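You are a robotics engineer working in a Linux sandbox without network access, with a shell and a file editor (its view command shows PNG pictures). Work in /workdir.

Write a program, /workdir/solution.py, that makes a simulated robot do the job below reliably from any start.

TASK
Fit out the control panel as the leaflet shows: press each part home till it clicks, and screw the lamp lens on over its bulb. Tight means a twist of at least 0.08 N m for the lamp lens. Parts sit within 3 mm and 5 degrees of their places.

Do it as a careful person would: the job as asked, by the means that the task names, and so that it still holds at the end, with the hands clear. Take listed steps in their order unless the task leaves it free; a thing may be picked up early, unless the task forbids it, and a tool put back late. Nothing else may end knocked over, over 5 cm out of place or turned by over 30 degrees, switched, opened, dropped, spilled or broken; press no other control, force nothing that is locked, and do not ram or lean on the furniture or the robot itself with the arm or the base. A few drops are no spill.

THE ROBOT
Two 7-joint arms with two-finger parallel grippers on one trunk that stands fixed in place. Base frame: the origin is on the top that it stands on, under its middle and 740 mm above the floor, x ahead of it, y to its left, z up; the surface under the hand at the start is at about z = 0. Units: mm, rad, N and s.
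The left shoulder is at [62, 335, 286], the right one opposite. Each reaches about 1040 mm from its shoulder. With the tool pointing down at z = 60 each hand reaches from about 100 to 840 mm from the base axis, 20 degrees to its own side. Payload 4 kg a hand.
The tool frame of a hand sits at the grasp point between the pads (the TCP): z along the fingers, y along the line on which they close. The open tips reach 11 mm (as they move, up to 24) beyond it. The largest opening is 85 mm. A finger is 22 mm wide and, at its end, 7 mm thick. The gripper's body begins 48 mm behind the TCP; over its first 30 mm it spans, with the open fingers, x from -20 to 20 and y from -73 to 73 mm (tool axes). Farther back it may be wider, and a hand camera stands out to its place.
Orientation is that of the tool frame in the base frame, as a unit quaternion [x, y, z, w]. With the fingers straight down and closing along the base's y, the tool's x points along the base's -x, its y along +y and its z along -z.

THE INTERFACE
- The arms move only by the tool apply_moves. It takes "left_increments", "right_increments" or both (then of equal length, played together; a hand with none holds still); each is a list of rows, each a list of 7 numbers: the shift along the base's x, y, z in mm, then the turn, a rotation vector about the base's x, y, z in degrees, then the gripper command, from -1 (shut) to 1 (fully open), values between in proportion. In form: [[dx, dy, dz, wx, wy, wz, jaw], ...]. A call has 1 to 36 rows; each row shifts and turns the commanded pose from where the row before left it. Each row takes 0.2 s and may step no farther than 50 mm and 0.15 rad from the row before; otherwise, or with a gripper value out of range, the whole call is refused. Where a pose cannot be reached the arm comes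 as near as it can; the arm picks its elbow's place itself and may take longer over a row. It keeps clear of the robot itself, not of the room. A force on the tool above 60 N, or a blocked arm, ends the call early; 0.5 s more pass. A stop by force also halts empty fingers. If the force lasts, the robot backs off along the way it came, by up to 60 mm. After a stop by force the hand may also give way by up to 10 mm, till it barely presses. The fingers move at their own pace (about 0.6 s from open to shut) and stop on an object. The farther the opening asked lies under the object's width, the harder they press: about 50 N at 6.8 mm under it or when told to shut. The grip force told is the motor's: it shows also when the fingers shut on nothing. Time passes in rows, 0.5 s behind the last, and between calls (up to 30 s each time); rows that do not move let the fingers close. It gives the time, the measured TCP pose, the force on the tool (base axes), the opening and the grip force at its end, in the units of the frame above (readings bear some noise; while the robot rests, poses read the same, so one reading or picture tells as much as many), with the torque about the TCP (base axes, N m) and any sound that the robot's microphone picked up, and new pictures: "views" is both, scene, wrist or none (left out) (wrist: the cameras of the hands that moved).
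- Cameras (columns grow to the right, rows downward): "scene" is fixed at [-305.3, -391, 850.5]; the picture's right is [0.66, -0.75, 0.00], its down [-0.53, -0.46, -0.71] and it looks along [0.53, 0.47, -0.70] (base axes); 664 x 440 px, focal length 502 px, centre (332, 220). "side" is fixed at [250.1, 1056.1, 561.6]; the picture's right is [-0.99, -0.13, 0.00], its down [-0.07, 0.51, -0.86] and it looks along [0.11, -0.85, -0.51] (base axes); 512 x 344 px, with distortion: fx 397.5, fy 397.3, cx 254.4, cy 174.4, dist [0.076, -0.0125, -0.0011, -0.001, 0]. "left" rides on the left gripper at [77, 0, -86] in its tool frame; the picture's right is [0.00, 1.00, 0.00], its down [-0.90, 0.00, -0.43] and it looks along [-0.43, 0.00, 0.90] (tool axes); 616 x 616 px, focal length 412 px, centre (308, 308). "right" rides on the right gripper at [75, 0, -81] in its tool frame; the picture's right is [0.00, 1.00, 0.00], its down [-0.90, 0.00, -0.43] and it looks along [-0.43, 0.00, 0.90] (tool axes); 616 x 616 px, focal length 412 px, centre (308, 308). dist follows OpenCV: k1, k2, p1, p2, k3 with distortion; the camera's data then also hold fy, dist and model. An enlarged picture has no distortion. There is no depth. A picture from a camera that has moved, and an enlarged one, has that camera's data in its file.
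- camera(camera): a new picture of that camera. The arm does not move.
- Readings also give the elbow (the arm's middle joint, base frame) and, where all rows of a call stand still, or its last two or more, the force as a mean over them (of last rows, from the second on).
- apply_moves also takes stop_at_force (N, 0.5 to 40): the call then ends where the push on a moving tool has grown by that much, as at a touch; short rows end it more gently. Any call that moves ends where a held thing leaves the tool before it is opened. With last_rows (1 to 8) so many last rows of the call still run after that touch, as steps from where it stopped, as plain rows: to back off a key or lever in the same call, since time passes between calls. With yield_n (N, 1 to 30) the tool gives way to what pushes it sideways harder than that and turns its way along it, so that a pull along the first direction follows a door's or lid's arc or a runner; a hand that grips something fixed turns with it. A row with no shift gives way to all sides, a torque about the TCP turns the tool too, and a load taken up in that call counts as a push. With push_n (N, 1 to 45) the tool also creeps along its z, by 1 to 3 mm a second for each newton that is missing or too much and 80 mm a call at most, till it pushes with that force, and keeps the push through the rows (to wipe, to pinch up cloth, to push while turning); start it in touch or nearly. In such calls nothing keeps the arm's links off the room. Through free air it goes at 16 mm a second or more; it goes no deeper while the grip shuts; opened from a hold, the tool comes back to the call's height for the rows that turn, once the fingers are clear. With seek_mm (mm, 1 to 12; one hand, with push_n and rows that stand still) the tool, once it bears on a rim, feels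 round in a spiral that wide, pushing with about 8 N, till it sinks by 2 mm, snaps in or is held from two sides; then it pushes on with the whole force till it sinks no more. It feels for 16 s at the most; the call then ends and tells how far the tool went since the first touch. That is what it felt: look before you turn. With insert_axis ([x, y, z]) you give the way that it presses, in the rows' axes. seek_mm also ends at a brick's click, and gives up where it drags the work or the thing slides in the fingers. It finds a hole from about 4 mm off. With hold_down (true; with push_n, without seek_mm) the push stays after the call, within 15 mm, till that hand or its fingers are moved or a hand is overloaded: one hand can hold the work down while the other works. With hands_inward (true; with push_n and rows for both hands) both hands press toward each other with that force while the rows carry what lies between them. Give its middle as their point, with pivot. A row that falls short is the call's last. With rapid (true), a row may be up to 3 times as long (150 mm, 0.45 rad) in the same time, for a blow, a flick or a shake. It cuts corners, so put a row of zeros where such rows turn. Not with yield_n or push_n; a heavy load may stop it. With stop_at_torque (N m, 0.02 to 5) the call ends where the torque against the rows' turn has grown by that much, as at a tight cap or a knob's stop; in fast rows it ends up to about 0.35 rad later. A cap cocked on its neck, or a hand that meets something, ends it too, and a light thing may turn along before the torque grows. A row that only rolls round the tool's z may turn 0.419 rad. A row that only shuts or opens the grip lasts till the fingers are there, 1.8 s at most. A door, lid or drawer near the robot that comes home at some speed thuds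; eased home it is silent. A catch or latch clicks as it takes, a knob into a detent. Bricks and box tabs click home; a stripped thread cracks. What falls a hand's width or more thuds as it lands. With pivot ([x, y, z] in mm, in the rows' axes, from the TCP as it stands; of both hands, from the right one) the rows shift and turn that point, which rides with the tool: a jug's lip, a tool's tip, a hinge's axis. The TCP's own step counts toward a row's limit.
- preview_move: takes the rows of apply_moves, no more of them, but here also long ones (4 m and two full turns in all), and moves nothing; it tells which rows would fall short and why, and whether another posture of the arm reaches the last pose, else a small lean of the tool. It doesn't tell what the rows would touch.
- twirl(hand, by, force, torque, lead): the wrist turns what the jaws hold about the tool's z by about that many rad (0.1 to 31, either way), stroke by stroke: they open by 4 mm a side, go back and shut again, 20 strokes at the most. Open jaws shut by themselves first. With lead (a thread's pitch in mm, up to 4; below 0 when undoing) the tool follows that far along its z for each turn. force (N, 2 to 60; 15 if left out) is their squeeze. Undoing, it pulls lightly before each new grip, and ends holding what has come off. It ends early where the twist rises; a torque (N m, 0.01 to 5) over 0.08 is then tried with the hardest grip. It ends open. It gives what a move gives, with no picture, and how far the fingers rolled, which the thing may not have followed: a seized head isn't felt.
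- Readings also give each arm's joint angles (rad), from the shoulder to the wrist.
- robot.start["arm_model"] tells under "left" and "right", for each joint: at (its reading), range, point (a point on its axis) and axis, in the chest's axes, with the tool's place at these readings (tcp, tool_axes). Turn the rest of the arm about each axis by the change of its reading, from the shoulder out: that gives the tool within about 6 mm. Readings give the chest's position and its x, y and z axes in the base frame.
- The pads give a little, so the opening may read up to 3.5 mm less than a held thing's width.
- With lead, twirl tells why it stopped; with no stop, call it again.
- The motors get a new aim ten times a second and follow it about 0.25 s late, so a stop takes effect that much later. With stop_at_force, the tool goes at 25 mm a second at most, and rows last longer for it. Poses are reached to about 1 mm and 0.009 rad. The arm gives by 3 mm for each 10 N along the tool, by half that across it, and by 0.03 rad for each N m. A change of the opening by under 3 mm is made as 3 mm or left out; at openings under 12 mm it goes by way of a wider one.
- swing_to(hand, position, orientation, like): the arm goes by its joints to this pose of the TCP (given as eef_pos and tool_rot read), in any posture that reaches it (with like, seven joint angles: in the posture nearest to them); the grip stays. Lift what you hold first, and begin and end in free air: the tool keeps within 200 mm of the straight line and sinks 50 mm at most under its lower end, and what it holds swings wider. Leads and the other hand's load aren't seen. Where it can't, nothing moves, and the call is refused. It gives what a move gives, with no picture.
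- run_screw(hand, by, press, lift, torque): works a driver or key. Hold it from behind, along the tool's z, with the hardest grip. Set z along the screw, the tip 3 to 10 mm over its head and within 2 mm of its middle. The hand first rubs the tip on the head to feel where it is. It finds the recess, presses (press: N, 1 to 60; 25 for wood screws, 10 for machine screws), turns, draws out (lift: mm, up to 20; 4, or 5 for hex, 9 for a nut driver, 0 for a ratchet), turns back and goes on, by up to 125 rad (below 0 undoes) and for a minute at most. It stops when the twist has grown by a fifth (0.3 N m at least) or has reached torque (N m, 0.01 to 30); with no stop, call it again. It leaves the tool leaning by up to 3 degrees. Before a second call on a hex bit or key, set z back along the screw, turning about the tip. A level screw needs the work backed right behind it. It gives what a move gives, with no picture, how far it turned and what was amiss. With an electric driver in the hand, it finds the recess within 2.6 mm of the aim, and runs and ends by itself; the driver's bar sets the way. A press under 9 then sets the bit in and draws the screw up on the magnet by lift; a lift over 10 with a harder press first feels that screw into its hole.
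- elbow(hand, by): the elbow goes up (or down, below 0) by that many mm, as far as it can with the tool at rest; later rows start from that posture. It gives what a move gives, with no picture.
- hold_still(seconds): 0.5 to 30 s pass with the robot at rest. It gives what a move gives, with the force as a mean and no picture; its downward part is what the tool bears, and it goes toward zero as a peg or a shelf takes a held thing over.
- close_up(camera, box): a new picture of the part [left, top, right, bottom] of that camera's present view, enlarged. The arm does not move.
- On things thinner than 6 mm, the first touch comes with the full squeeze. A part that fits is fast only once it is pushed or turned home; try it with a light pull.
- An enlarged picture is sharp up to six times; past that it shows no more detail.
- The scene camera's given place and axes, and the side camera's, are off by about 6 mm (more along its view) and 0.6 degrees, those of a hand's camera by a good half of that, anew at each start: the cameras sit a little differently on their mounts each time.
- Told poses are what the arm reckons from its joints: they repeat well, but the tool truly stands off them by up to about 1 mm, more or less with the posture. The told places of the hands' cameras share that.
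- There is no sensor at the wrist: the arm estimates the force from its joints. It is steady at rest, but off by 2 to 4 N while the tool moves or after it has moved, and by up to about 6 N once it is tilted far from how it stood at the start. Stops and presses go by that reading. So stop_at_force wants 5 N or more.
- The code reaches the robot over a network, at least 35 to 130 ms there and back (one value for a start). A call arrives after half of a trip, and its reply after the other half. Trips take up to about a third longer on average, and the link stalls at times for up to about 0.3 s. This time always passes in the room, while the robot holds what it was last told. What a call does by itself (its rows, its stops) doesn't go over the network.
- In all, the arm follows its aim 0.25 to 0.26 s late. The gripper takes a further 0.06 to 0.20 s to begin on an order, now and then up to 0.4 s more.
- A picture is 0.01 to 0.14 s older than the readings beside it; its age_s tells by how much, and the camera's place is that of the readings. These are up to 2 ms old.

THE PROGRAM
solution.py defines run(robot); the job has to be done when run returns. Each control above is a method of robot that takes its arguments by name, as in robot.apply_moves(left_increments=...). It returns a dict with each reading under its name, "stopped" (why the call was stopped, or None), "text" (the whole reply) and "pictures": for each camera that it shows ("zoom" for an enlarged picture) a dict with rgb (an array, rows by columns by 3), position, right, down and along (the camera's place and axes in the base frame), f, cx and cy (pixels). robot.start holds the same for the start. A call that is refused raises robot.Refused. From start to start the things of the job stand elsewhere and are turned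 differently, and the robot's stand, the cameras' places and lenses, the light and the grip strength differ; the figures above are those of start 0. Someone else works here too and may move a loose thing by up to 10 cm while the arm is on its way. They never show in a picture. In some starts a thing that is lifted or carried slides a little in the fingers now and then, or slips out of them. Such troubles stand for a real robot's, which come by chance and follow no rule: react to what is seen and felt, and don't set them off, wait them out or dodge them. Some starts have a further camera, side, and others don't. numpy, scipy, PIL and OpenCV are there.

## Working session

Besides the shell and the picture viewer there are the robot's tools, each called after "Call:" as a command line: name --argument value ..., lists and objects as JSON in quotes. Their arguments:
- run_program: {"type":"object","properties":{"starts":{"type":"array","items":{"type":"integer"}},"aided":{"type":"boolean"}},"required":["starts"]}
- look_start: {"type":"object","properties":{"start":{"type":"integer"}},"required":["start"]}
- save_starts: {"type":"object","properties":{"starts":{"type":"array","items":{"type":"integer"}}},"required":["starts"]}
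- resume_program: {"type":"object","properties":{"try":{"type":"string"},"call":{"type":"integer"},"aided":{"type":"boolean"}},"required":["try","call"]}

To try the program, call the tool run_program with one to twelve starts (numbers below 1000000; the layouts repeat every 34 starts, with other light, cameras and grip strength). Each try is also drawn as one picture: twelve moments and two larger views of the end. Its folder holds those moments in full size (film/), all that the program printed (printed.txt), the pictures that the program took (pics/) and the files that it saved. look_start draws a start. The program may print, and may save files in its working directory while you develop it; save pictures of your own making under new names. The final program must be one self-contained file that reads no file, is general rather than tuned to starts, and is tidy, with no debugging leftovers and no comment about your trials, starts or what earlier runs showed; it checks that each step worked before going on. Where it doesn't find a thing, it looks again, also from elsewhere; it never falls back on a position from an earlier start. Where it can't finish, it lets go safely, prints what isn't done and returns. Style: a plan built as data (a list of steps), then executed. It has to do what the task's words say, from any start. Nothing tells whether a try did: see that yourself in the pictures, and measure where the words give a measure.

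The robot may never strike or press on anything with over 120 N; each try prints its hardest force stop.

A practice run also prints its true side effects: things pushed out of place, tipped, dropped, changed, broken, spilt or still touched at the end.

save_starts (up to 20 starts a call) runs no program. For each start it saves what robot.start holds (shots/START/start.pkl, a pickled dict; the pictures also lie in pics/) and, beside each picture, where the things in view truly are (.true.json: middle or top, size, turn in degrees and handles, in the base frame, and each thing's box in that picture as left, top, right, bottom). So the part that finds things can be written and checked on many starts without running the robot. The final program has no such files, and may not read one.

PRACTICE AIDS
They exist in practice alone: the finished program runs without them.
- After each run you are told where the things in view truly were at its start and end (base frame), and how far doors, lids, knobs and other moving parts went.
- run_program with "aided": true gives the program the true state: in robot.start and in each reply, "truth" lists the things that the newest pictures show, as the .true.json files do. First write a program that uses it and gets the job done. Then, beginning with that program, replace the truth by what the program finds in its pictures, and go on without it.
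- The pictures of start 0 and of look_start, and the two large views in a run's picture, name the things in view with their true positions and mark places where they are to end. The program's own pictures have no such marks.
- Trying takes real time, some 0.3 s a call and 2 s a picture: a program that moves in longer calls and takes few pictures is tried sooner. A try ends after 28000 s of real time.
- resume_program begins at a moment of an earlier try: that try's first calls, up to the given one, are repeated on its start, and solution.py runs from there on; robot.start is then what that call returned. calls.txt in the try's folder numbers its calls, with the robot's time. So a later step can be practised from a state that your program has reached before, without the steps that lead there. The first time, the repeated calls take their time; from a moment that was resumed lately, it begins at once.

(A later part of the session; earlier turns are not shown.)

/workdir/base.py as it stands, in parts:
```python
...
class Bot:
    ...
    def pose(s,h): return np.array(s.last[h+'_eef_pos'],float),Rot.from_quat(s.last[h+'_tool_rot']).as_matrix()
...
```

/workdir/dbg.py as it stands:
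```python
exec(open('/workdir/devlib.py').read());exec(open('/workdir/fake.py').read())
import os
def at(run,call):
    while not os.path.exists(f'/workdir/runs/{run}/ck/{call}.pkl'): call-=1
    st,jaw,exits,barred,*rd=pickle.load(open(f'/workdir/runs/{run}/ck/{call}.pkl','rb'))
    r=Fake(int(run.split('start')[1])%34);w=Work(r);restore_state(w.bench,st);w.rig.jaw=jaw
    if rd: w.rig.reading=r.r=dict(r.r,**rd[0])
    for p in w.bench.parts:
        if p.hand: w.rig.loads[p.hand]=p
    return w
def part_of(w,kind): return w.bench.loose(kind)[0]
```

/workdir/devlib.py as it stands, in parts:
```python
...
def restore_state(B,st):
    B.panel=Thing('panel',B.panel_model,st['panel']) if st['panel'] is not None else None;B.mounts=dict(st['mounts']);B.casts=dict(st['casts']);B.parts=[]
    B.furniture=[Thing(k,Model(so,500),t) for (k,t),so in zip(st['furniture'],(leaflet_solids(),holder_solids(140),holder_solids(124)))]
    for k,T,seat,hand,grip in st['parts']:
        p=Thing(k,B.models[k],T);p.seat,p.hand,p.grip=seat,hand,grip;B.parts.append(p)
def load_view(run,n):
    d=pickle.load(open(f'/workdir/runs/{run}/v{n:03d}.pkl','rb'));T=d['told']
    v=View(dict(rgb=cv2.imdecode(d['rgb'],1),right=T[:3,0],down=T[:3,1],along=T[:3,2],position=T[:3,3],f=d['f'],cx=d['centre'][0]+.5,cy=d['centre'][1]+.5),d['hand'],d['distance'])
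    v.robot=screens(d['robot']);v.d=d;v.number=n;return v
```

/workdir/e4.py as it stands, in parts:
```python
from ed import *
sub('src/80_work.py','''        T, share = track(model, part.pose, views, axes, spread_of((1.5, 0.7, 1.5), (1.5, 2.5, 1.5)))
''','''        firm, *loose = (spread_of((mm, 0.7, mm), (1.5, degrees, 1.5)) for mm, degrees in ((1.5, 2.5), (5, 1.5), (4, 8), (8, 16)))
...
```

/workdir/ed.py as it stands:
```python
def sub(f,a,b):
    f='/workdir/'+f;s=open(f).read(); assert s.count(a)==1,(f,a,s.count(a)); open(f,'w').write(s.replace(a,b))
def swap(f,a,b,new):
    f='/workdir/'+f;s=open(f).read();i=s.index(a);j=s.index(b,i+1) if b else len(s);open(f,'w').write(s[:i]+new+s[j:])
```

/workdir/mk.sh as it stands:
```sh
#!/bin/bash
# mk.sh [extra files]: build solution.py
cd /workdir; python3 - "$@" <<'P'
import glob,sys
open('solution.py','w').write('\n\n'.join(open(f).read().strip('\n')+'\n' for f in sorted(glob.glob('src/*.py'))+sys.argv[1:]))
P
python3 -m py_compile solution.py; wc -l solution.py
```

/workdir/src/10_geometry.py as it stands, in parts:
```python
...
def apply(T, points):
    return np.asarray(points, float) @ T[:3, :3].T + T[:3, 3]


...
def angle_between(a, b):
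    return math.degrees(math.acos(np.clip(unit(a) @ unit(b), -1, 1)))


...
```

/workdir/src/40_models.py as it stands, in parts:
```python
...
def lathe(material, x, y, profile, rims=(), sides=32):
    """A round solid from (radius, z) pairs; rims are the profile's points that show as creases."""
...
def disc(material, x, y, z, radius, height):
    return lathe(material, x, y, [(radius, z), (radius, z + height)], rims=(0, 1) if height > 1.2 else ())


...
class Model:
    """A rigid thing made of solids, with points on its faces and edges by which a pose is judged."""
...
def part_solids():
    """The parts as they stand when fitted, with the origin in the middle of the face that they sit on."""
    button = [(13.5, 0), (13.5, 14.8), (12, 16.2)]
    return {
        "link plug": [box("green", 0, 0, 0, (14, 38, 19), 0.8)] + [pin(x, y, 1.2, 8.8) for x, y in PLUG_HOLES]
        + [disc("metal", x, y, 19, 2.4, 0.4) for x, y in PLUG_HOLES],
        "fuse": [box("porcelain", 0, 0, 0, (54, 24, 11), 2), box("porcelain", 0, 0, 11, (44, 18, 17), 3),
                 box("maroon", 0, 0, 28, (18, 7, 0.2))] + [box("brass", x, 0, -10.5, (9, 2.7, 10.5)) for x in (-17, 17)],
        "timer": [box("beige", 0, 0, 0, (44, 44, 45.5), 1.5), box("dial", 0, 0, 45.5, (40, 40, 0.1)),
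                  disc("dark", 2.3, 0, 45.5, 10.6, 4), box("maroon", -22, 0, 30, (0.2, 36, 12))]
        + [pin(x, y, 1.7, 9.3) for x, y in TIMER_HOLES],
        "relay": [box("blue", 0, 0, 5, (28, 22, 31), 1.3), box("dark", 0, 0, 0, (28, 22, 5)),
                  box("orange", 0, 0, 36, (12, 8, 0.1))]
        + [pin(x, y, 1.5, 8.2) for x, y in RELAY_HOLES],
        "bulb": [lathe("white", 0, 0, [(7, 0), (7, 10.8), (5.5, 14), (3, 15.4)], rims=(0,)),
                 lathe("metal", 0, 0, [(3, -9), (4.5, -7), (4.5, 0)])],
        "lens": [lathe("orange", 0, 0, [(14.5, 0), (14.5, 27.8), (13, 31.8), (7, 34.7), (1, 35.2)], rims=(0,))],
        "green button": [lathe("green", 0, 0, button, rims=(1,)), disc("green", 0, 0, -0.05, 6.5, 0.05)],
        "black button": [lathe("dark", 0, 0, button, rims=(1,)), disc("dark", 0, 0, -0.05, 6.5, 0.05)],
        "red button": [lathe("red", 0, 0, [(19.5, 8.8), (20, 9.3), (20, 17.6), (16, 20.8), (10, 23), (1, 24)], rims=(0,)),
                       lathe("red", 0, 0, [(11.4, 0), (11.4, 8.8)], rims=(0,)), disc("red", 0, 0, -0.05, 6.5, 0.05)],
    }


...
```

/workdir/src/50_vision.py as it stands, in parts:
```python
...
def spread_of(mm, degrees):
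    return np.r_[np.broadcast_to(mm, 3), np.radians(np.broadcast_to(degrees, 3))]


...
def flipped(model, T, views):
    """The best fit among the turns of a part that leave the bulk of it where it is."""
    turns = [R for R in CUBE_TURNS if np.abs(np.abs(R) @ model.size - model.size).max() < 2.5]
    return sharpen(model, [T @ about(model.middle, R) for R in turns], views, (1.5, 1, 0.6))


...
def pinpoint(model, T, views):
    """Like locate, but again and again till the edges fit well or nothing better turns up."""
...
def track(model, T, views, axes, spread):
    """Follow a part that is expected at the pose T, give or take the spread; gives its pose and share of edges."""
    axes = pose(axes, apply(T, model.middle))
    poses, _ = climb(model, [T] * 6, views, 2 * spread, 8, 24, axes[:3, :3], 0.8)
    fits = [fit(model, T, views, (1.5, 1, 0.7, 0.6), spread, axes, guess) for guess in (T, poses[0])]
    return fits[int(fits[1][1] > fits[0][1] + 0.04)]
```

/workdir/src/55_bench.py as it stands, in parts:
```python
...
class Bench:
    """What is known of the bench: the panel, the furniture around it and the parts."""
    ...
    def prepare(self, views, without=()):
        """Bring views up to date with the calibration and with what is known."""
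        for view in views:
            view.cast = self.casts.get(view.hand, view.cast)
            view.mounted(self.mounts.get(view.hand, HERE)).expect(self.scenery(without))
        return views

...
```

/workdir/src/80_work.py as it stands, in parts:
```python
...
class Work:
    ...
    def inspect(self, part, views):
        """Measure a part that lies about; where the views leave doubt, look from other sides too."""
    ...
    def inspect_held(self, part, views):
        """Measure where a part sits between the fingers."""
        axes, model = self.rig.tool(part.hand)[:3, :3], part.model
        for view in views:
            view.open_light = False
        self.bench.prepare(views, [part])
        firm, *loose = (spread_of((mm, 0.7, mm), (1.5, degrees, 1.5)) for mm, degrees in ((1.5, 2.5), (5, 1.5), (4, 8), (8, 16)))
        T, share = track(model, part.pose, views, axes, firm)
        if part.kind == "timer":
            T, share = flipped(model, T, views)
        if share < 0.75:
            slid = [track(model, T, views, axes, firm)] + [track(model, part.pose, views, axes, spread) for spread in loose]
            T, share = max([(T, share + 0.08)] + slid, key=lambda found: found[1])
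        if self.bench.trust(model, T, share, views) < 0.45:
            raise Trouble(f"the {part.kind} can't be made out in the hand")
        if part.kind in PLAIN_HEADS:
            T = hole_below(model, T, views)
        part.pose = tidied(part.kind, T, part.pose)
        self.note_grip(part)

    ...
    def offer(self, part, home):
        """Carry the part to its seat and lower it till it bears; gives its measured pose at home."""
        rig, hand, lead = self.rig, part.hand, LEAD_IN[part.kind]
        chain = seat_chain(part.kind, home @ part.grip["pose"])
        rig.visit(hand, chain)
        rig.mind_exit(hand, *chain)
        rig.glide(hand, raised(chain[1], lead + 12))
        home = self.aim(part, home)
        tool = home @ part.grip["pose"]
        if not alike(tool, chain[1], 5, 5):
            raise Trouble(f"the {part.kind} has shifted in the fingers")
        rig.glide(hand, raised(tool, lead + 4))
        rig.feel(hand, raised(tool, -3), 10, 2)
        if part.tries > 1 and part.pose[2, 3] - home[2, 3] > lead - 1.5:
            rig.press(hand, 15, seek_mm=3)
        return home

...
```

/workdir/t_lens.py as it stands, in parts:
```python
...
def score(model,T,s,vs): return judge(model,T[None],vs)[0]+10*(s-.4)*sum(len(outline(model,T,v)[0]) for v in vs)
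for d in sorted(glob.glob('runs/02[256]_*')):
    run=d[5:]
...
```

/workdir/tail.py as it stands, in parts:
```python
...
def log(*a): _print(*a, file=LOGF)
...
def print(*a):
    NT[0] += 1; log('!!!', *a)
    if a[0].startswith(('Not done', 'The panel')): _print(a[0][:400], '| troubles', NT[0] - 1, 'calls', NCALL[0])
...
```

```bash
cd /workdir && python3 - <<'E'
s=open('t_lens.py').read()
import re
s=re.sub(r"M=\{.*\n","M={r:Model([lathe('orange',0,0,prof,rims=(0,1))]+[disc('orange',0,0,-.05,r,.05)]*(r>1),240) for r in (.5,9.7,11,11.6)}\n",s)
s=s.replace("sorted(glob.glob('runs/02[256]_*'))","['runs/025_start104','runs/025_start106','runs/026_start110','runs/026_start111','runs/026_start114','runs/026_start137']")
open('t_lens2.py','w').write(s)
E
python3 t_lens2.py
```

```text
start104   [-0.5] 0.97/0.54  1108 | 0.77/0.66   771 | 0.93/0.66  1245 | 0.95/0.68  1192
start104 H [-0.6, 0.9] 0.79/0.63   658 | 0.69/0.54   837 | 0.76/0.52   845 | 0.81/0.51  1237
start106   [-0.8] 0.97/0.81   290 | 0.85/0.65   928 | 0.85/0.81   843 | 0.91/0.80  1096
start106 H [-0.9, 0.9] 0.88/0.86   -10 | 0.84/0.70   704 | 0.80/0.71   255 | 0.90/0.68  1084
start110   [-0.5] 0.97/0.59   957 | 0.79/0.58   922 | 0.91/0.57  1349 | 0.94/0.64  1288
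start110 H [-0.7, 0.9] 0.83/0.65   712 | 0.71/0.52   952 | 0.80/0.52  1119 | 0.87/0.49  1465
start111   [-0.9] 0.92/0.96  -106 | 0.73/0.96  -277 | 0.70/0.96   -87 | 0.69/0.96  -224
start111 H [-0.9, 0.9] 0.77/0.86  -234 | 0.64/0.72  -377 | 0.64/0.72  -371 | 0.65/0.83  -815
start111 H [0.8] 0.77/0.83  -123 | 0.77/0.74  -281 | 0.80/0.79  -410 | 0.77/0.87  -746
start111 H [0.8] 0.79/0.85  -136 | 0.79/0.74  -188 | 0.82/0.83  -380 | 0.77/0.88  -617
start111 H [0.8] 0.78/0.85   -38 | 0.81/0.75  -150 | 0.80/0.82  -500 | 0.78/0.87  -645
start111   [-0.9] 0.95/0.89   -71 | 0.84/0.89   108 | 0.83/0.58  1194 | 0.97/0.89   776
start111   [-0.9, -0.9] 0.95/0.88   -62 | 0.85/0.89   339 | 0.84/0.87  1158 | 0.98/0.89  1752
start111 H [-0.8, 0.9] 0.88/0.69   735 | 0.78/0.50  1221 | 0.83/0.56  1384 | 0.89/0.50  1622
start111 H [0.8] 0.91/0.83   185 | 0.91/0.64   294 | 0.92/0.62   233 | 0.91/0.60   322
start114   [0.6] 0.91/0.74   382 | 0.92/0.58   658 | 0.90/0.50   705 | 0.91/0.59   461
start114   [-0.5] 0.97/0.60  1089 | 0.78/0.57  1083 | 0.93/0.56  1432 | 0.94/0.60  1441
start114 H [-0.7, 0.9] 0.84/0.49  1087 | 0.72/0.62   630 | 0.79/0.55   975 | 0.82/0.46  1483
start137   [-0.5] 0.97/0.54  1074 | 0.77/0.56   918 | 0.95/0.55  1450 | 0.94/0.54  1432
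start137 H [-0.6, 0.9] 0.82/0.76   362 | 0.69/0.48  1229 | 0.81/0.59  1194 | 0.79/0.67   765
```

```bash
cd /workdir && cat > e5.py <<'E'
from ed import *
sub('src/40_models.py','''(7, 34.7), (1, 35.2)], rims=(0,))],''','''(7, 34.7), (1, 35.2)], rims=(0, 1)),
                 disc("orange", 0, 0, -0.05, 11.5, 0.05)],''')
sub('src/80_work.py','if part.kind == "timer":','if part.kind in ("timer", "lens"):')
sub('src/80_work.py','if part.tries > 1 and part.pose[2, 3] - home[2, 3] > lead - 1.5:','if part.tries > 1 and -1.5 < part.pose[2, 3] - home[2, 3] - lead < 3.5:')
E
python3 e5.py; cat > t_lens3.py <<'E'
exec(open('/workdir/dbg.py').read())
import glob,re,sys
B=Bench(); model=B.models['lens']
for d in sorted(glob.glob('runs/02[1256]_*')):
    run=d[5:]; o=[]
    for l in open(d+'/log.txt'):
        m=re.match(r'  inspect(_held)? lens v\[(.*?)\] trust (\S+) share (\S+) moved \[(.*?)\] turned (\S+) TRUTH off \[(.*?)\]',l)
        if not m or 'RAISED' in l: continue
        ns=eval('['+m[2]+']'); vs=[load_view(run,n) for n in ns]
        restore_state(B,vs[-1].d['state']); p=[p for p in B.parts if p.kind=='lens'][0]
        for v in vs: v.open_light=not m[1]
        B.prepare(vs,[p])
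        def err(T):
            c=apply(T,(model.low+model.high)/2); t=[t for t in vs[-1].d['truth'] if t['name']=='lamp lens'][0]
            return f"{np.linalg.norm(c-t['centre']):.1f}/{abs(angle_between(T[:3,2],Z)-t['tilt']):.0f}"
        if m[1]:
            T,s=track(model,p.pose,vs,vs[0].d['tools'][p.hand][:3,:3],spread_of((1.5,.7,1.5),(1.5,2.5,1.5))); T2,s2=flipped(model,T,vs)
            o.append(f'H{len(vs)} {s:.2f} {err(T)}>{s2:.2f} {err(T2)}')
        else:
            T,s=pinpoint(model,p.pose,vs); o.append(f'{s:.2f} {err(T)}')
    print(run[9:],' | '.join(o))
E
python3 t_lens3.py
```

```text
18 0.97 1.2/0 | 0.96 0.7/0 | H1 0.85 0.7/1>0.83 0.8/1
19 0.95 1.4/0 | H2 0.79 0.8/1>0.81 0.8/1 | H1 0.80 0.9/0>0.79 1.3/0
20 0.88 1.6/0 | H2 0.90 1.2/0>0.91 1.2/0 | H1 0.86 1.2/1>0.87 1.5/1
21 0.95 1.6/1 | H2 0.79 0.5/0>0.79 0.5/0 | H1 0.92 2.0/1>0.93 2.3/0
23 0.95 1.2/0 | H2 0.93 0.7/0>0.94 0.7/0 | H1 0.91 1.5/1>0.90 1.7/1
24 0.94 1.4/0 | H2 0.85 0.8/0>0.85 0.9/0 | H1 0.92 1.4/0>0.92 1.6/0
25 
26 0.92 1.1/0 | H2 0.84 0.4/1>0.87 0.4/1 | H1 0.80 1.2/0>0.82 1.6/1
18 0.92 1.1/0 | 0.94 1.2/0 | 0.96 1.1/0 | H2 0.91 0.4/0>0.91 0.4/0 | H1 0.90 1.8/0>0.89 2.2/0
25 0.95 1.5/0 | H2 0.94 0.7/0>0.93 0.7/0 | H1 0.89 1.2/0>0.90 1.4/0
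27 0.96 1.1/0 | H2 0.78 0.8/1>0.77 1.1/1 | H1 0.80 1.4/1>0.83 1.9/1
28 0.93 0.6/1 | 0.91 1.0/0 | H2 0.85 1.0/1>0.86 1.1/1 | H1 0.89 1.1/0>0.88 1.2/0
29 0.93 1.4/0 | H2 0.90 1.5/0>0.91 1.6/0 | H1 0.83 1.2/1>0.83 1.7/0
30 0.92 1.3/0 | H2 0.89 0.7/0>0.89 0.7/0 | H1 0.93 1.1/1>0.95 1.3/1
31 0.94 1.0/0 | H2 0.93 0.9/0>0.94 0.9/0 | H1 0.91 1.8/0>0.88 1.9/0
32 0.92 1.4/0 | H2 0.89 0.7/0>0.88 0.6/0 | H1 0.87 1.1/0>0.86 1.2/0
102 0.97 0.7/1 | H2 0.95 0.7/1>0.95 0.6/1 | H1 0.89 0.7/1>0.88 0.6/0
103 0.94 1.8/0 | H2 0.92 0.8/1>0.92 0.8/1 | H1 0.82 1.0/1>0.85 1.3/1
104 0.95 1.3/0 | H2 0.79 0.3/1>0.81 0.4/1 | H1 0.89 2.2/0>0.88 2.4/0
105 0.93 1.4/1 | 0.93 1.3/0 | H2 0.82 0.4/1>0.81 0.5/1 | H1 0.91 1.4/0>0.90 1.6/0
106 0.92 1.3/1 | H2 0.89 0.7/0>0.89 0.7/0 | H1 0.83 0.6/1>0.84 0.7/1
107 0.95 1.0/0 | H2 0.88 0.7/1>0.87 0.8/1 | H1 0.93 1.9/0>0.93 2.1/0
108 0.94 0.6/1 | H2 0.93 0.5/0>0.92 0.6/0 | H1 0.92 0.6/1>0.93 0.9/1
33 0.97 1.0/1 | H2 0.84 0.8/0>0.76 0.9/0 | H1 0.87 2.5/1>0.86 2.7/1
109 0.93 1.1/0 | H2 0.90 0.6/0>0.91 0.5/0 | H1 0.92 1.5/1>0.92 1.6/1
110 0.94 1.6/0 | H2 0.89 1.4/1>0.88 1.7/1 | H1 0.89 2.8/0>0.88 3.1/0
111 0.95 1.4/0 | H2 0.69 5.9/61>0.65 5.4/61 | H1 0.75 6.1/179>0.77 5.4/179 | H1 0.77 4.6/179>0.77 4.5/179 | H1 0.78 4.4/179>0.78 4.2/179 | 0.98 2.5/0 | 0.99 2.0/0 | H2 0.91 0.9/0>0.90 0.9/0 | H1 0.91 3.0/1>0.92 3.2/1
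112 0.90 1.1/1 | 0.94 0.8/0 | H2 0.87 0.4/1>0.88 0.4/1 | H1 0.82 1.0/0>0.84 2.7/1
113 0.95 1.2/1 | 0.95 0.8/0 | H2 0.85 0.9/1>0.83 0.9/1 | H1 0.88 1.7/0>0.88 1.9/0
114 0.91 1.3/1 | 0.95 1.2/0 | H2 0.86 0.7/0>0.84 0.6/0 | H1 0.91 1.7/0>0.89 1.9/0
115 0.93 1.5/0 | H2 0.90 1.3/0>0.90 1.3/0 | H1 0.89 1.6/1>0.90 1.6/1
137 0.94 1.4/0 | H2 0.79 1.3/0>0.78 1.3/0 | H1 0.84 1.2/0>0.85 1.2/0
```

```bash
cd /workdir && python3 - <<'E'
from ed import *
sub('src/80_work.py','if part.kind in ("timer", "lens"):','if part.kind == "timer":')
E
for r in 111 113 114 137; do grep -B7 "met something" runs/026_start$r/log.txt | grep "inspect\|stop_at\|grasp" | sed 's/stopped in row.*//; s/{.stop_at_force.: 9} //' | cut -c1-170; echo; done
```

```text
  inspect relay v[53] trust 1.25 share 0.91 moved [-0.5  0.8 -0.6] turned 1.8 TRUTH off [-0.5 -0.1  0.3] tilt 89/90 
  [398 768s] apply left d[  5.   19.  -67.2] n15 jaw34 -> [173.7 -80.9  32.1] F[-0. -2. -0.] w34.0/0 
  grasp relay left w28 merit 0.49 fits False slant 16 RAISED

  inspect fuse v[34] trust 1.31 share 0.84 moved [-0.2 -0.3 -1.9] turned 2.4 TRUTH off [-0.7  0.1  0.2] tilt 100/100 
  [208 418s] apply right d[  4.8  11.9 -69.5] n15 jaw50 -> [116.1  61.5  39.2] F[-2. -2.  1.] w49.7/0 
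  grasp fuse right w44 merit 0.35 fits False slant 10 RAISED

  inspect fuse v[37] trust 1.36 share 0.92 moved [-0.5  0.6 -0.8] turned 0.2 TRUTH off [ 0.4  0.1 -0.1] tilt 98/100 
  [227 440s] apply left d[  8.1  -6.3 -69.2] n14 jaw60 -> [379.4 400.4  31.9] F[ 0. -2.  4.] w60.0/1 
  grasp fuse left w54 merit 0.65 fits False slant 8 RAISED
  inspect fuse v[42] trust 1.43 share 0.96 moved [-0.4  0.3 -1. ] turned 2.9 TRUTH off [ 0.2  0.4 -0. ] tilt 101/100 
  [273 527s] apply left d[ 10.8  -8.6 -68.9] n15 jaw60 -> [377.3 401.1  31.8] F[-1. -3.  4.] w60.0/0 
  grasp fuse left w54 merit 0.65 fits False slant 11 RAISED

  inspect bulb v[27, 28, 29] trust 0.65 share 0.88 moved [0.2 0.  0.4] turned 0.3 TRUTH off [ 0.3 -0.1 -0.3] tilt 89/90 
  [110 244s] apply right d[ -0.   -0.1 -69.4] n14 jaw26 -> [ 318.2 -254.2   37. ] F[-2. -0. -2.] w26.0/0 
  grasp bulb right w20 merit -0.20 fits False slant 0 RAISED
```

```bash
cd /workdir; ./mk.sh tail.py && timeout 500 python3 dry.py 25 runs/021_start25/ck/77.pkl 2>&1 | tail -2
```

```text
2621 solution.py
The panel is fitted out. | troubles 0 calls 419
25 sim 712 calls 419 cpu 44
```

Call:
run_program --starts '[116,117,118,119,120,121,122,123]' --aided true

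```text
start 116: the program ran to its end; ended at 1217 s after 617 calls; force stops 0; side effects: none; picture: runs/027_start116/film.png
truly, at the start (base frame, mm): porcelain fuse middle [77.0, 113.0, 12.0], turned -112.0 degrees; porcelain fuse middle [361.0, 322.0, 12.0], turned 15.0 degrees; porcelain fuse middle [416.0, 188.0, 12.0], turned -18.0 degrees; link plug middle [243.0, 260.0, 7.0], turned 172.0 degrees; link plug middle [147.0, 184.0, 7.0], turned 150.0 degrees; blue relay middle [425.0, -478.0, 11.0], turned -121.0 degrees; blue relay middle [451.0, -419.0, 11.0], turned -86.0 degrees; blue relay middle [414.0, -201.0, 15.0], turned -77.0 degrees; brake timer middle [273.0, -589.0, 22.0], turned 123.0 degrees; pilot bulb middle [187.0, -366.0, 7.0], turned -176.0 degrees; lamp lens middle [430.0, 117.0, 15.0], turned 153.0 degrees; green button head middle [148.0, -157.0, 8.0], turned -83.0 degrees; black button head middle [421.0, -566.0, 8.0], turned 40.0 degrees; red button head middle [69.0, -418.0, 12.0], turned -46.0 degrees; relay holder middle [330.0, -430.0, 9.0], turned -90.0 degrees; leaflet middle [584.0, -85.0, 133.0], turned -93.0 degrees
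truly, at the end (base frame, mm): porcelain fuse middle [388.0, -99.0, 35.0], turned 90.0 degrees; porcelain fuse middle [388.0, -47.0, 35.0], turned 90.0 degrees; porcelain fuse middle [388.0, 5.0, 35.0], turned 90.0 degrees; link plug middle [388.0, -238.0, 30.0], turned 90.0 degrees; link plug middle [388.0, -168.0, 30.0], turned -90.0 degrees; blue relay middle [310.0, 5.0, 40.0], turned 90.0 degrees; blue relay middle [310.0, -51.0, 40.0], turned 90.0 degrees; blue relay middle [310.0, -107.0, 40.0], turned 90.0 degrees; brake timer middle [310.0, -204.0, 47.0], turned -90.0 degrees; pilot bulb middle [244.0, 2.0, 42.0], turned -139.0 degrees; lamp lens middle [244.0, 2.0, 46.0], turned -177.0 degrees; green button head middle [244.0, -78.0, 38.0], turned -53.0 degrees; black button head middle [244.0, -158.0, 38.0], turned -139.0 degrees; red button head middle [244.0, -238.0, 42.0], turned 104.0 degrees; relay holder middle [330.0, -430.0, 9.0], turned -90.0 degrees; leaflet middle [579.0, 820.0, 133.0], turned -90.0 degrees
The panel is fitted out. | troubles 0 calls 614

start 117: the program ran to its end; ended at 1247 s after 607 calls; force stops 0; side effects: none; picture: runs/027_start117/film.png
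truly, at the start (base frame, mm): porcelain fuse middle [180.0, 284.0, 12.0], turned -34.0 degrees; porcelain fuse middle [156.0, 206.0, 12.0], turned -78.0 degrees; porcelain fuse middle [309.0, 270.0, 12.0], turned 56.0 degrees; link plug middle [322.0, 523.0, 7.0], turned 82.0 degrees; link plug middle [167.0, 493.0, 7.0], turned 103.0 degrees; blue relay middle [175.0, 23.0, 11.0], turned 144.0 degrees; blue relay middle [158.0, -140.0, 11.0], turned 78.0 degrees; blue relay middle [207.0, -361.0, 11.0], turned 160.0 degrees; brake timer middle [545.0, -304.0, 22.0], turned -143.0 degrees; pilot bulb middle [431.0, -241.0, 7.0], turned 96.0 degrees; lamp lens middle [512.0, 232.0, 15.0], turned -98.0 degrees; green button head middle [222.0, -268.0, 8.0], turned 47.0 degrees; black button head middle [63.0, -251.0, 8.0], turned 158.0 degrees; red button head middle [212.0, -204.0, 12.0], turned -8.0 degrees; leaflet middle [599.0, -25.0, 133.0], turned -85.0 degrees; relay holder middle [330.0, -230.0, 9.0], turned -90.0 degrees
truly, at the end (base frame, mm): porcelain fuse middle [388.0, 101.0, 35.0], turned -90.0 degrees; porcelain fuse middle [388.0, 153.0, 35.0], turned 90.0 degrees; porcelain fuse middle [388.0, 205.0, 35.0], turned 90.0 degrees; link plug middle [388.0, 32.0, 30.0], turned 90.0 degrees; link plug middle [388.0, -38.0, 30.0], turned 90.0 degrees; blue relay middle [310.0, 205.0, 40.0], turned -90.0 degrees; blue relay middle [310.0, 149.0, 40.0], turned -90.0 degrees; blue relay middle [310.0, 93.0, 40.0], turned 90.0 degrees; brake timer middle [310.0, -4.0, 47.0], turned -90.0 degrees; lamp lens middle [244.0, 202.0, 46.0], turned -176.0 degrees; green button head middle [244.0, 122.0, 38.0], turned 77.0 degrees; black button head middle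 [244.0, 42.0, 38.0], turned 127.0 degrees; red button head middle [244.0, -38.0, 42.0], turned 22.0 degrees; fuse holder middle [285.0, 390.0, 9.0], turned -90.0 degrees
The panel is fitted out. | troubles 1 calls 606

start 118: the program ran to its end; ended at 1307 s after 637 calls; force stops 0; side effects: none; picture: runs/027_start118/film.png
truly, at the start (base frame, mm): porcelain fuse middle [530.0, 361.0, 12.0], turned -89.0 degrees; porcelain fuse middle [-8.0, 198.0, 12.0], turned 127.0 degrees; porcelain fuse middle [266.0, 525.0, 12.0], turned -24.0 degrees; link plug middle [377.0, 516.0, 7.0], turned -79.0 degrees; link plug middle [215.0, 258.0, 15.0], turned 0.0 degrees; blue relay middle [307.0, -96.0, 19.0], turned -90.0 degrees; blue relay middle [145.0, -274.0, 11.0], turned 117.0 degrees; blue relay middle [388.0, -92.0, 26.0], turned 51.0 degrees; brake timer middle [491.0, -274.0, 22.0], turned -58.0 degrees; pilot bulb middle [229.0, -398.0, 7.0], turned 68.0 degrees; lamp lens middle [343.0, 271.0, 15.0], turned 165.0 degrees; green button head middle [504.0, -188.0, 8.0], turned 105.0 degrees; black button head middle [229.0, -188.0, 8.0], turned -45.0 degrees; red button head middle [153.0, -2.0, 12.0], turned 120.0 degrees; relay holder middle [366.0, -201.0, 9.0], turned -92.0 degrees; leaflet middle [561.0, 76.0, 133.0], turned -91.0 degrees
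truly, at the end (base frame, mm): porcelain fuse middle [388.0, 205.0, 35.0], turned -90.0 degrees; porcelain fuse middle [388.0, 101.0, 35.0], turned -90.0 degrees; porcelain fuse middle [388.0, 153.0, 35.0], turned 90.0 degrees; link plug middle [388.0, -38.0, 30.0], turned 90.0 degrees; link plug middle [388.0, 32.0, 31.0], turned 90.0 degrees; blue relay middle [310.0, 205.0, 40.0], turned 90.0 degrees; blue relay middle [311.0, 93.0, 41.0], turned 90.0 degrees; blue relay middle [310.0, 149.0, 40.0], turned 90.0 degrees; brake timer middle [310.0, -4.0, 47.0], turned -90.0 degrees; lamp lens middle [244.0, 202.0, 46.0], turned 94.0 degrees; green button head middle [244.0, 122.0, 38.0], turned 165.0 degrees; black button head middle [244.0, 42.0, 38.0], turned -14.0 degrees; red button head middle [244.0, -38.0, 42.0], turned -180.0 degrees; fuse holder middle [285.0, 390.0, 9.0], turned -90.0 degrees
The panel is fitted out. | troubles 5 calls 635

start 119: the program crashed; ended at 2635 s after 1406 calls; force stops 0; side effects: cp red on the floor; picture: runs/027_start119/film.png
truly, at the start (base frame, mm): porcelain fuse middle [309.0, 172.0, 12.0], turned 145.0 degrees; porcelain fuse middle [132.0, 59.0, 12.0], turned -167.0 degrees; porcelain fuse middle [419.0, 369.0, 12.0], turned 22.0 degrees; link plug middle [182.0, 434.0, 7.0], turned 2.0 degrees; link plug middle [455.0, 62.0, 7.0], turned -103.0 degrees; blue relay middle [217.0, -282.0, 11.0], turned 33.0 degrees; blue relay middle [158.0, -108.0, 11.0], turned 116.0 degrees; blue relay middle [150.0, -391.0, 11.0], turned -35.0 degrees; brake timer middle [467.0, -453.0, 22.0], turned 100.0 degrees; pilot bulb middle [309.0, -214.0, 7.0], turned -13.0 degrees; lamp lens middle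 [383.0, 241.0, 15.0], turned -72.0 degrees; green button head middle [82.0, -100.0, 8.0], turned 6.0 degrees; black button head middle [437.0, -336.0, 8.0], turned 96.0 degrees; red button head middle [43.0, -177.0, 12.0], turned 120.0 degrees; leaflet middle [593.0, -95.0, 133.0], turned -93.0 degrees; relay holder middle [330.0, -330.0, 9.0], turned -90.0 degrees
truly, at the end (base frame, mm): porcelain fuse middle [388.0, 53.0, 35.0], turned 90.0 degrees; porcelain fuse middle [388.0, 105.0, 35.0], turned -90.0 degrees; porcelain fuse middle [388.0, 1.0, 35.0], turned -90.0 degrees; link plug middle [388.0, -138.0, 30.0], turned 90.0 degrees; link plug middle [388.0, -68.0, 30.0], turned 90.0 degrees; blue relay middle [310.0, -7.0, 40.0], turned -90.0 degrees; blue relay middle [310.0, 105.0, 40.0], turned -90.0 degrees; blue relay middle [310.0, 49.0, 40.0], turned -90.0 degrees; brake timer middle [310.0, -104.0, 47.0], turned -90.0 degrees; pilot bulb middle [244.0, 102.0, 42.0], turned -180.0 degrees; lamp lens middle [244.0, 102.0, 46.0], turned -176.0 degrees; green button head middle [244.0, 22.0, 38.0], turned 66.0 degrees; black button head middle [244.0, -58.0, 38.0], turned -174.0 degrees; relay holder middle [330.0, -330.0, 9.0], turned -90.0 degrees; fuse holder middle [222.0, 294.0, 9.0], turned -88.0 degrees
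call cap

start 120: the program ran to its end; ended at 1439 s after 694 calls; force stops 0; side effects: none; picture: runs/027_start120/film.png
truly, at the start (base frame, mm): porcelain fuse middle [187.0, 706.0, 12.0], turned -61.0 degrees; porcelain fuse middle [200.0, 423.0, 14.0], turned 14.0 degrees; porcelain fuse middle [320.0, 705.0, 12.0], turned -133.0 degrees; link plug middle [333.0, 571.0, 7.0], turned -95.0 degrees; link plug middle [393.0, 451.0, 7.0], turned -43.0 degrees; blue relay middle [98.0, -23.0, 11.0], turned 52.0 degrees; blue relay middle [363.0, -48.0, 11.0], turned -99.0 degrees; blue relay middle [114.0, 55.0, 11.0], turned 119.0 degrees; brake timer middle [-9.0, -175.0, 22.0], turned 68.0 degrees; pilot bulb middle [316.0, 4.0, 7.0], turned -92.0 degrees; lamp lens middle [-41.0, 384.0, 15.0], turned 107.0 degrees; green button head middle [297.0, -228.0, 8.0], turned -68.0 degrees; black button head middle [139.0, -146.0, 8.0], turned 16.0 degrees; red button head middle [260.0, 43.0, 12.0], turned 0.0 degrees; relay holder middle [264.0, -79.0, 9.0], turned -95.0 degrees; leaflet middle [555.0, 277.0, 133.0], turned -95.0 degrees
truly, at the end (base frame, mm): porcelain fuse middle [338.0, 251.0, 35.0], turned -90.0 degrees; porcelain fuse middle [338.0, 355.0, 35.0], turned -90.0 degrees; porcelain fuse middle [338.0, 303.0, 35.0], turned -90.0 degrees; link plug middle [338.0, 182.0, 30.0], turned 90.0 degrees; link plug middle [338.0, 112.0, 30.0], turned 90.0 degrees; blue relay middle [260.0, 299.0, 40.0], turned -90.0 degrees; blue relay middle [260.0, 243.0, 40.0], turned -90.0 degrees; blue relay middle [260.0, 355.0, 40.0], turned -90.0 degrees; brake timer middle [260.0, 146.0, 47.0], turned -90.0 degrees; pilot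 bulb middle [194.0, 352.0, 42.0], turned -139.0 degrees; lamp lens middle [194.0, 352.0, 46.0], turned -127.0 degrees; green button head middle [194.0, 272.0, 38.0], turned 168.0 degrees; black button head middle [194.0, 192.0, 38.0], turned 46.0 degrees; red button head middle [194.0, 112.0, 42.0], turned -90.0 degrees; fuse holder middle [235.0, 540.0, 9.0], turned -90.0 degrees; leaflet middle [519.0, -700.0, 133.0], turned -90.0 degrees
The panel is fitted out. | troubles 1 calls 694

start 121: the program crashed; ended at 2939 s after 1401 calls; force stops 2, the hardest at 256 N; side effects: none; picture: runs/027_start121/film.png
truly, at the start (base frame, mm): porcelain fuse middle [29.0, 212.0, 12.0], turned -114.0 degrees; porcelain fuse middle [501.0, 340.0, 12.0], turned -58.0 degrees; porcelain fuse middle [159.0, 114.0, 12.0], turned -18.0 degrees; link plug middle [392.0, 208.0, 15.0], turned 147.0 degrees; link plug middle [319.0, 216.0, 7.0], turned -109.0 degrees; blue relay middle [471.0, -219.0, 11.0], turned -126.0 degrees; blue relay middle [370.0, -169.0, 11.0], turned -122.0 degrees; blue relay middle [298.0, -96.0, 19.0], turned -180.0 degrees; brake timer middle [129.0, -18.0, 22.0], turned 80.0 degrees; pilot bulb middle [247.0, -433.0, 7.0], turned -175.0 degrees; lamp lens middle [425.0, 293.0, 15.0], turned -160.0 degrees; green button head middle [283.0, -166.0, 8.0], turned 79.0 degrees; black button head middle [151.0, -225.0, 8.0], turned 46.0 degrees; red button head middle [167.0, -388.0, 12.0], turned 21.0 degrees; leaflet middle [583.0, 63.0, 133.0], turned -92.0 degrees; relay holder middle [330.0, -280.0, 9.0], turned -90.0 degrees
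truly, at the end (base frame, mm): porcelain fuse middle [29.0, 212.0, 12.0], turned -114.0 degrees; porcelain fuse middle [501.0, 340.0, 12.0], turned -58.0 degrees; porcelain fuse middle [159.0, 114.0, 12.0], turned -18.0 degrees; link plug middle [392.0, 208.0, 15.0], turned 147.0 degrees; link plug middle [319.0, 216.0, 7.0], turned -109.0 degrees; blue relay middle [471.0, -219.0, 11.0], turned -126.0 degrees; blue relay middle [370.0, -169.0, 11.0], turned -122.0 degrees; blue relay middle [513.0, -91.0, 11.0], turned 1.0 degrees; brake timer middle [129.0, -18.0, 22.0], turned 80.0 degrees; pilot bulb middle [247.0, -433.0, 7.0], turned -175.0 degrees; lamp lens middle [425.0, 293.0, 15.0], turned -160.0 degrees; green button head middle [283.0, -166.0, 8.0], turned 79.0 degrees; black button head middle [151.0, -225.0, 8.0], turned 46.0 degrees; red button head middle [167.0, -388.0, 12.0], turned 21.0 degrees; fuse holder middle [285.0, 340.0, 9.0], turned -90.0 degrees; relay holder middle [330.0, -280.0, 9.0], turned -90.0 degrees
call cap

start 122: the program ran to its end; ended at 1235 s after 612 calls; force stops 0; side effects: none; picture: runs/027_start122/film.png
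truly, at the start (base frame, mm): porcelain fuse middle [127.0, 238.0, 12.0], turned 10.0 degrees; porcelain fuse middle [397.0, 248.0, 12.0], turned 6.0 degrees; porcelain fuse middle [559.0, 302.0, 12.0], turned 53.0 degrees; link plug middle [176.0, 64.0, 7.0], turned 12.0 degrees; link plug middle [408.0, 324.0, 7.0], turned 56.0 degrees; blue relay middle [151.0, -51.0, 11.0], turned -99.0 degrees; blue relay middle [209.0, -487.0, 11.0], turned 109.0 degrees; blue relay middle [409.0, -391.0, 11.0], turned 91.0 degrees; brake timer middle [60.0, -170.0, 22.0], turned 106.0 degrees; pilot bulb middle [235.0, -410.0, 7.0], turned 157.0 degrees; lamp lens middle [436.0, 177.0, 15.0], turned -13.0 degrees; green button head middle [183.0, 7.0, 8.0], turned -86.0 degrees; black button head middle [178.0, -150.0, 8.0], turned -114.0 degrees; red button head middle [335.0, -207.0, 12.0], turned 73.0 degrees; leaflet middle [585.0, -36.0, 133.0], turned -87.0 degrees; relay holder middle [330.0, -330.0, 9.0], turned -90.0 degrees
truly, at the end (base frame, mm): porcelain fuse middle [388.0, 1.0, 35.0], turned 90.0 degrees; porcelain fuse middle [388.0, 53.0, 35.0], turned 90.0 degrees; porcelain fuse middle [388.0, 105.0, 35.0], turned 90.0 degrees; link plug middle [388.0, -68.0, 30.0], turned 90.0 degrees; link plug middle [388.0, -138.0, 30.0], turned 90.0 degrees; blue relay middle [310.0, 105.0, 40.0], turned -90.0 degrees; blue relay middle [310.0, -7.0, 40.0], turned -90.0 degrees; blue relay middle [310.0, 49.0, 40.0], turned 90.0 degrees; brake timer middle [310.0, -104.0, 47.0], turned -90.0 degrees; pilot bulb middle [244.0, 102.0, 42.0], turned -102.0 degrees; lamp lens middle [244.0, 102.0, 46.0], turned 92.0 degrees; green button head middle [244.0, 22.0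, 38.0], turned -85.0 degrees; black button head middle [244.0, -58.0, 38.0], turned -83.0 degrees; red button head middle [244.0, -138.0, 42.0], turned 164.0 degrees; relay holder middle [330.0, -330.0, 9.0], turned -90.0 degrees; fuse holder middle [285.0, 290.0, 9.0], turned -90.0 degrees
The panel is fitted out. | troubles 0 calls 609

start 123: the program ran to its end; ended at 1100 s after 554 calls; force stops 0; side effects: none; picture: runs/027_start123/film.png
truly, at the start (base frame, mm): porcelain fuse middle [601.0, 339.0, 12.0], turned 91.0 degrees; porcelain fuse middle [428.0, 381.0, 12.0], turned -6.0 degrees; porcelain fuse middle [138.0, 148.0, 12.0], turned 32.0 degrees; link plug middle [175.0, 381.0, 7.0], turned 93.0 degrees; link plug middle [190.0, 516.0, 7.0], turned -85.0 degrees; blue relay middle [163.0, -249.0, 11.0], turned 40.0 degrees; blue relay middle [389.0, -118.0, 13.0], turned -123.0 degrees; blue relay middle [451.0, -17.0, 11.0], turned 89.0 degrees; brake timer middle [456.0, -206.0, 22.0], turned 174.0 degrees; pilot bulb middle [398.0, -361.0, 7.0], turned -179.0 degrees; lamp lens middle [128.0, 244.0, 15.0], turned 125.0 degrees; green button head middle [443.0, -288.0, 8.0], turned 23.0 degrees; black button head middle [317.0, -103.0, 8.0], turned 175.0 degrees; red button head middle [142.0, -180.0, 12.0], turned -107.0 degrees; relay holder middle [330.0, -230.0, 9.0], turned -90.0 degrees; leaflet middle [601.0, 50.0, 133.0], turned -84.0 degrees
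truly, at the end (base frame, mm): porcelain fuse middle [388.0, 101.0, 35.0], turned 90.0 degrees; porcelain fuse middle [388.0, 205.0, 35.0], turned 90.0 degrees; porcelain fuse middle [388.0, 153.0, 35.0], turned 90.0 degrees; link plug middle [388.0, -38.0, 30.0], turned -90.0 degrees; link plug middle [388.0, 32.0, 30.0], turned -90.0 degrees; blue relay middle [310.0, 93.0, 40.0], turned -90.0 degrees; blue relay middle [310.0, 205.0, 40.0], turned -90.0 degrees; blue relay middle [310.0, 149.0, 40.0], turned -90.0 degrees; brake timer middle [310.0, -4.0, 47.0], turned -90.0 degrees; pilot bulb middle [244.0, 202.0, 42.0], turned -121.0 degrees; lamp lens middle [244.0, 202.0, 46.0], turned 90.0 degrees; green button head middle [244.0, 122.0, 38.0], turned 82.0 degrees; black button head middle [244.0, 42.0, 38.0], turned 174.0 degrees; red button head middle [244.0, -38.0, 42.0], turned -47.0 degrees; fuse holder middle [267.0, 430.0, 9.0], turned -74.0 degrees
The panel is fitted out. | troubles 0 calls 554
```

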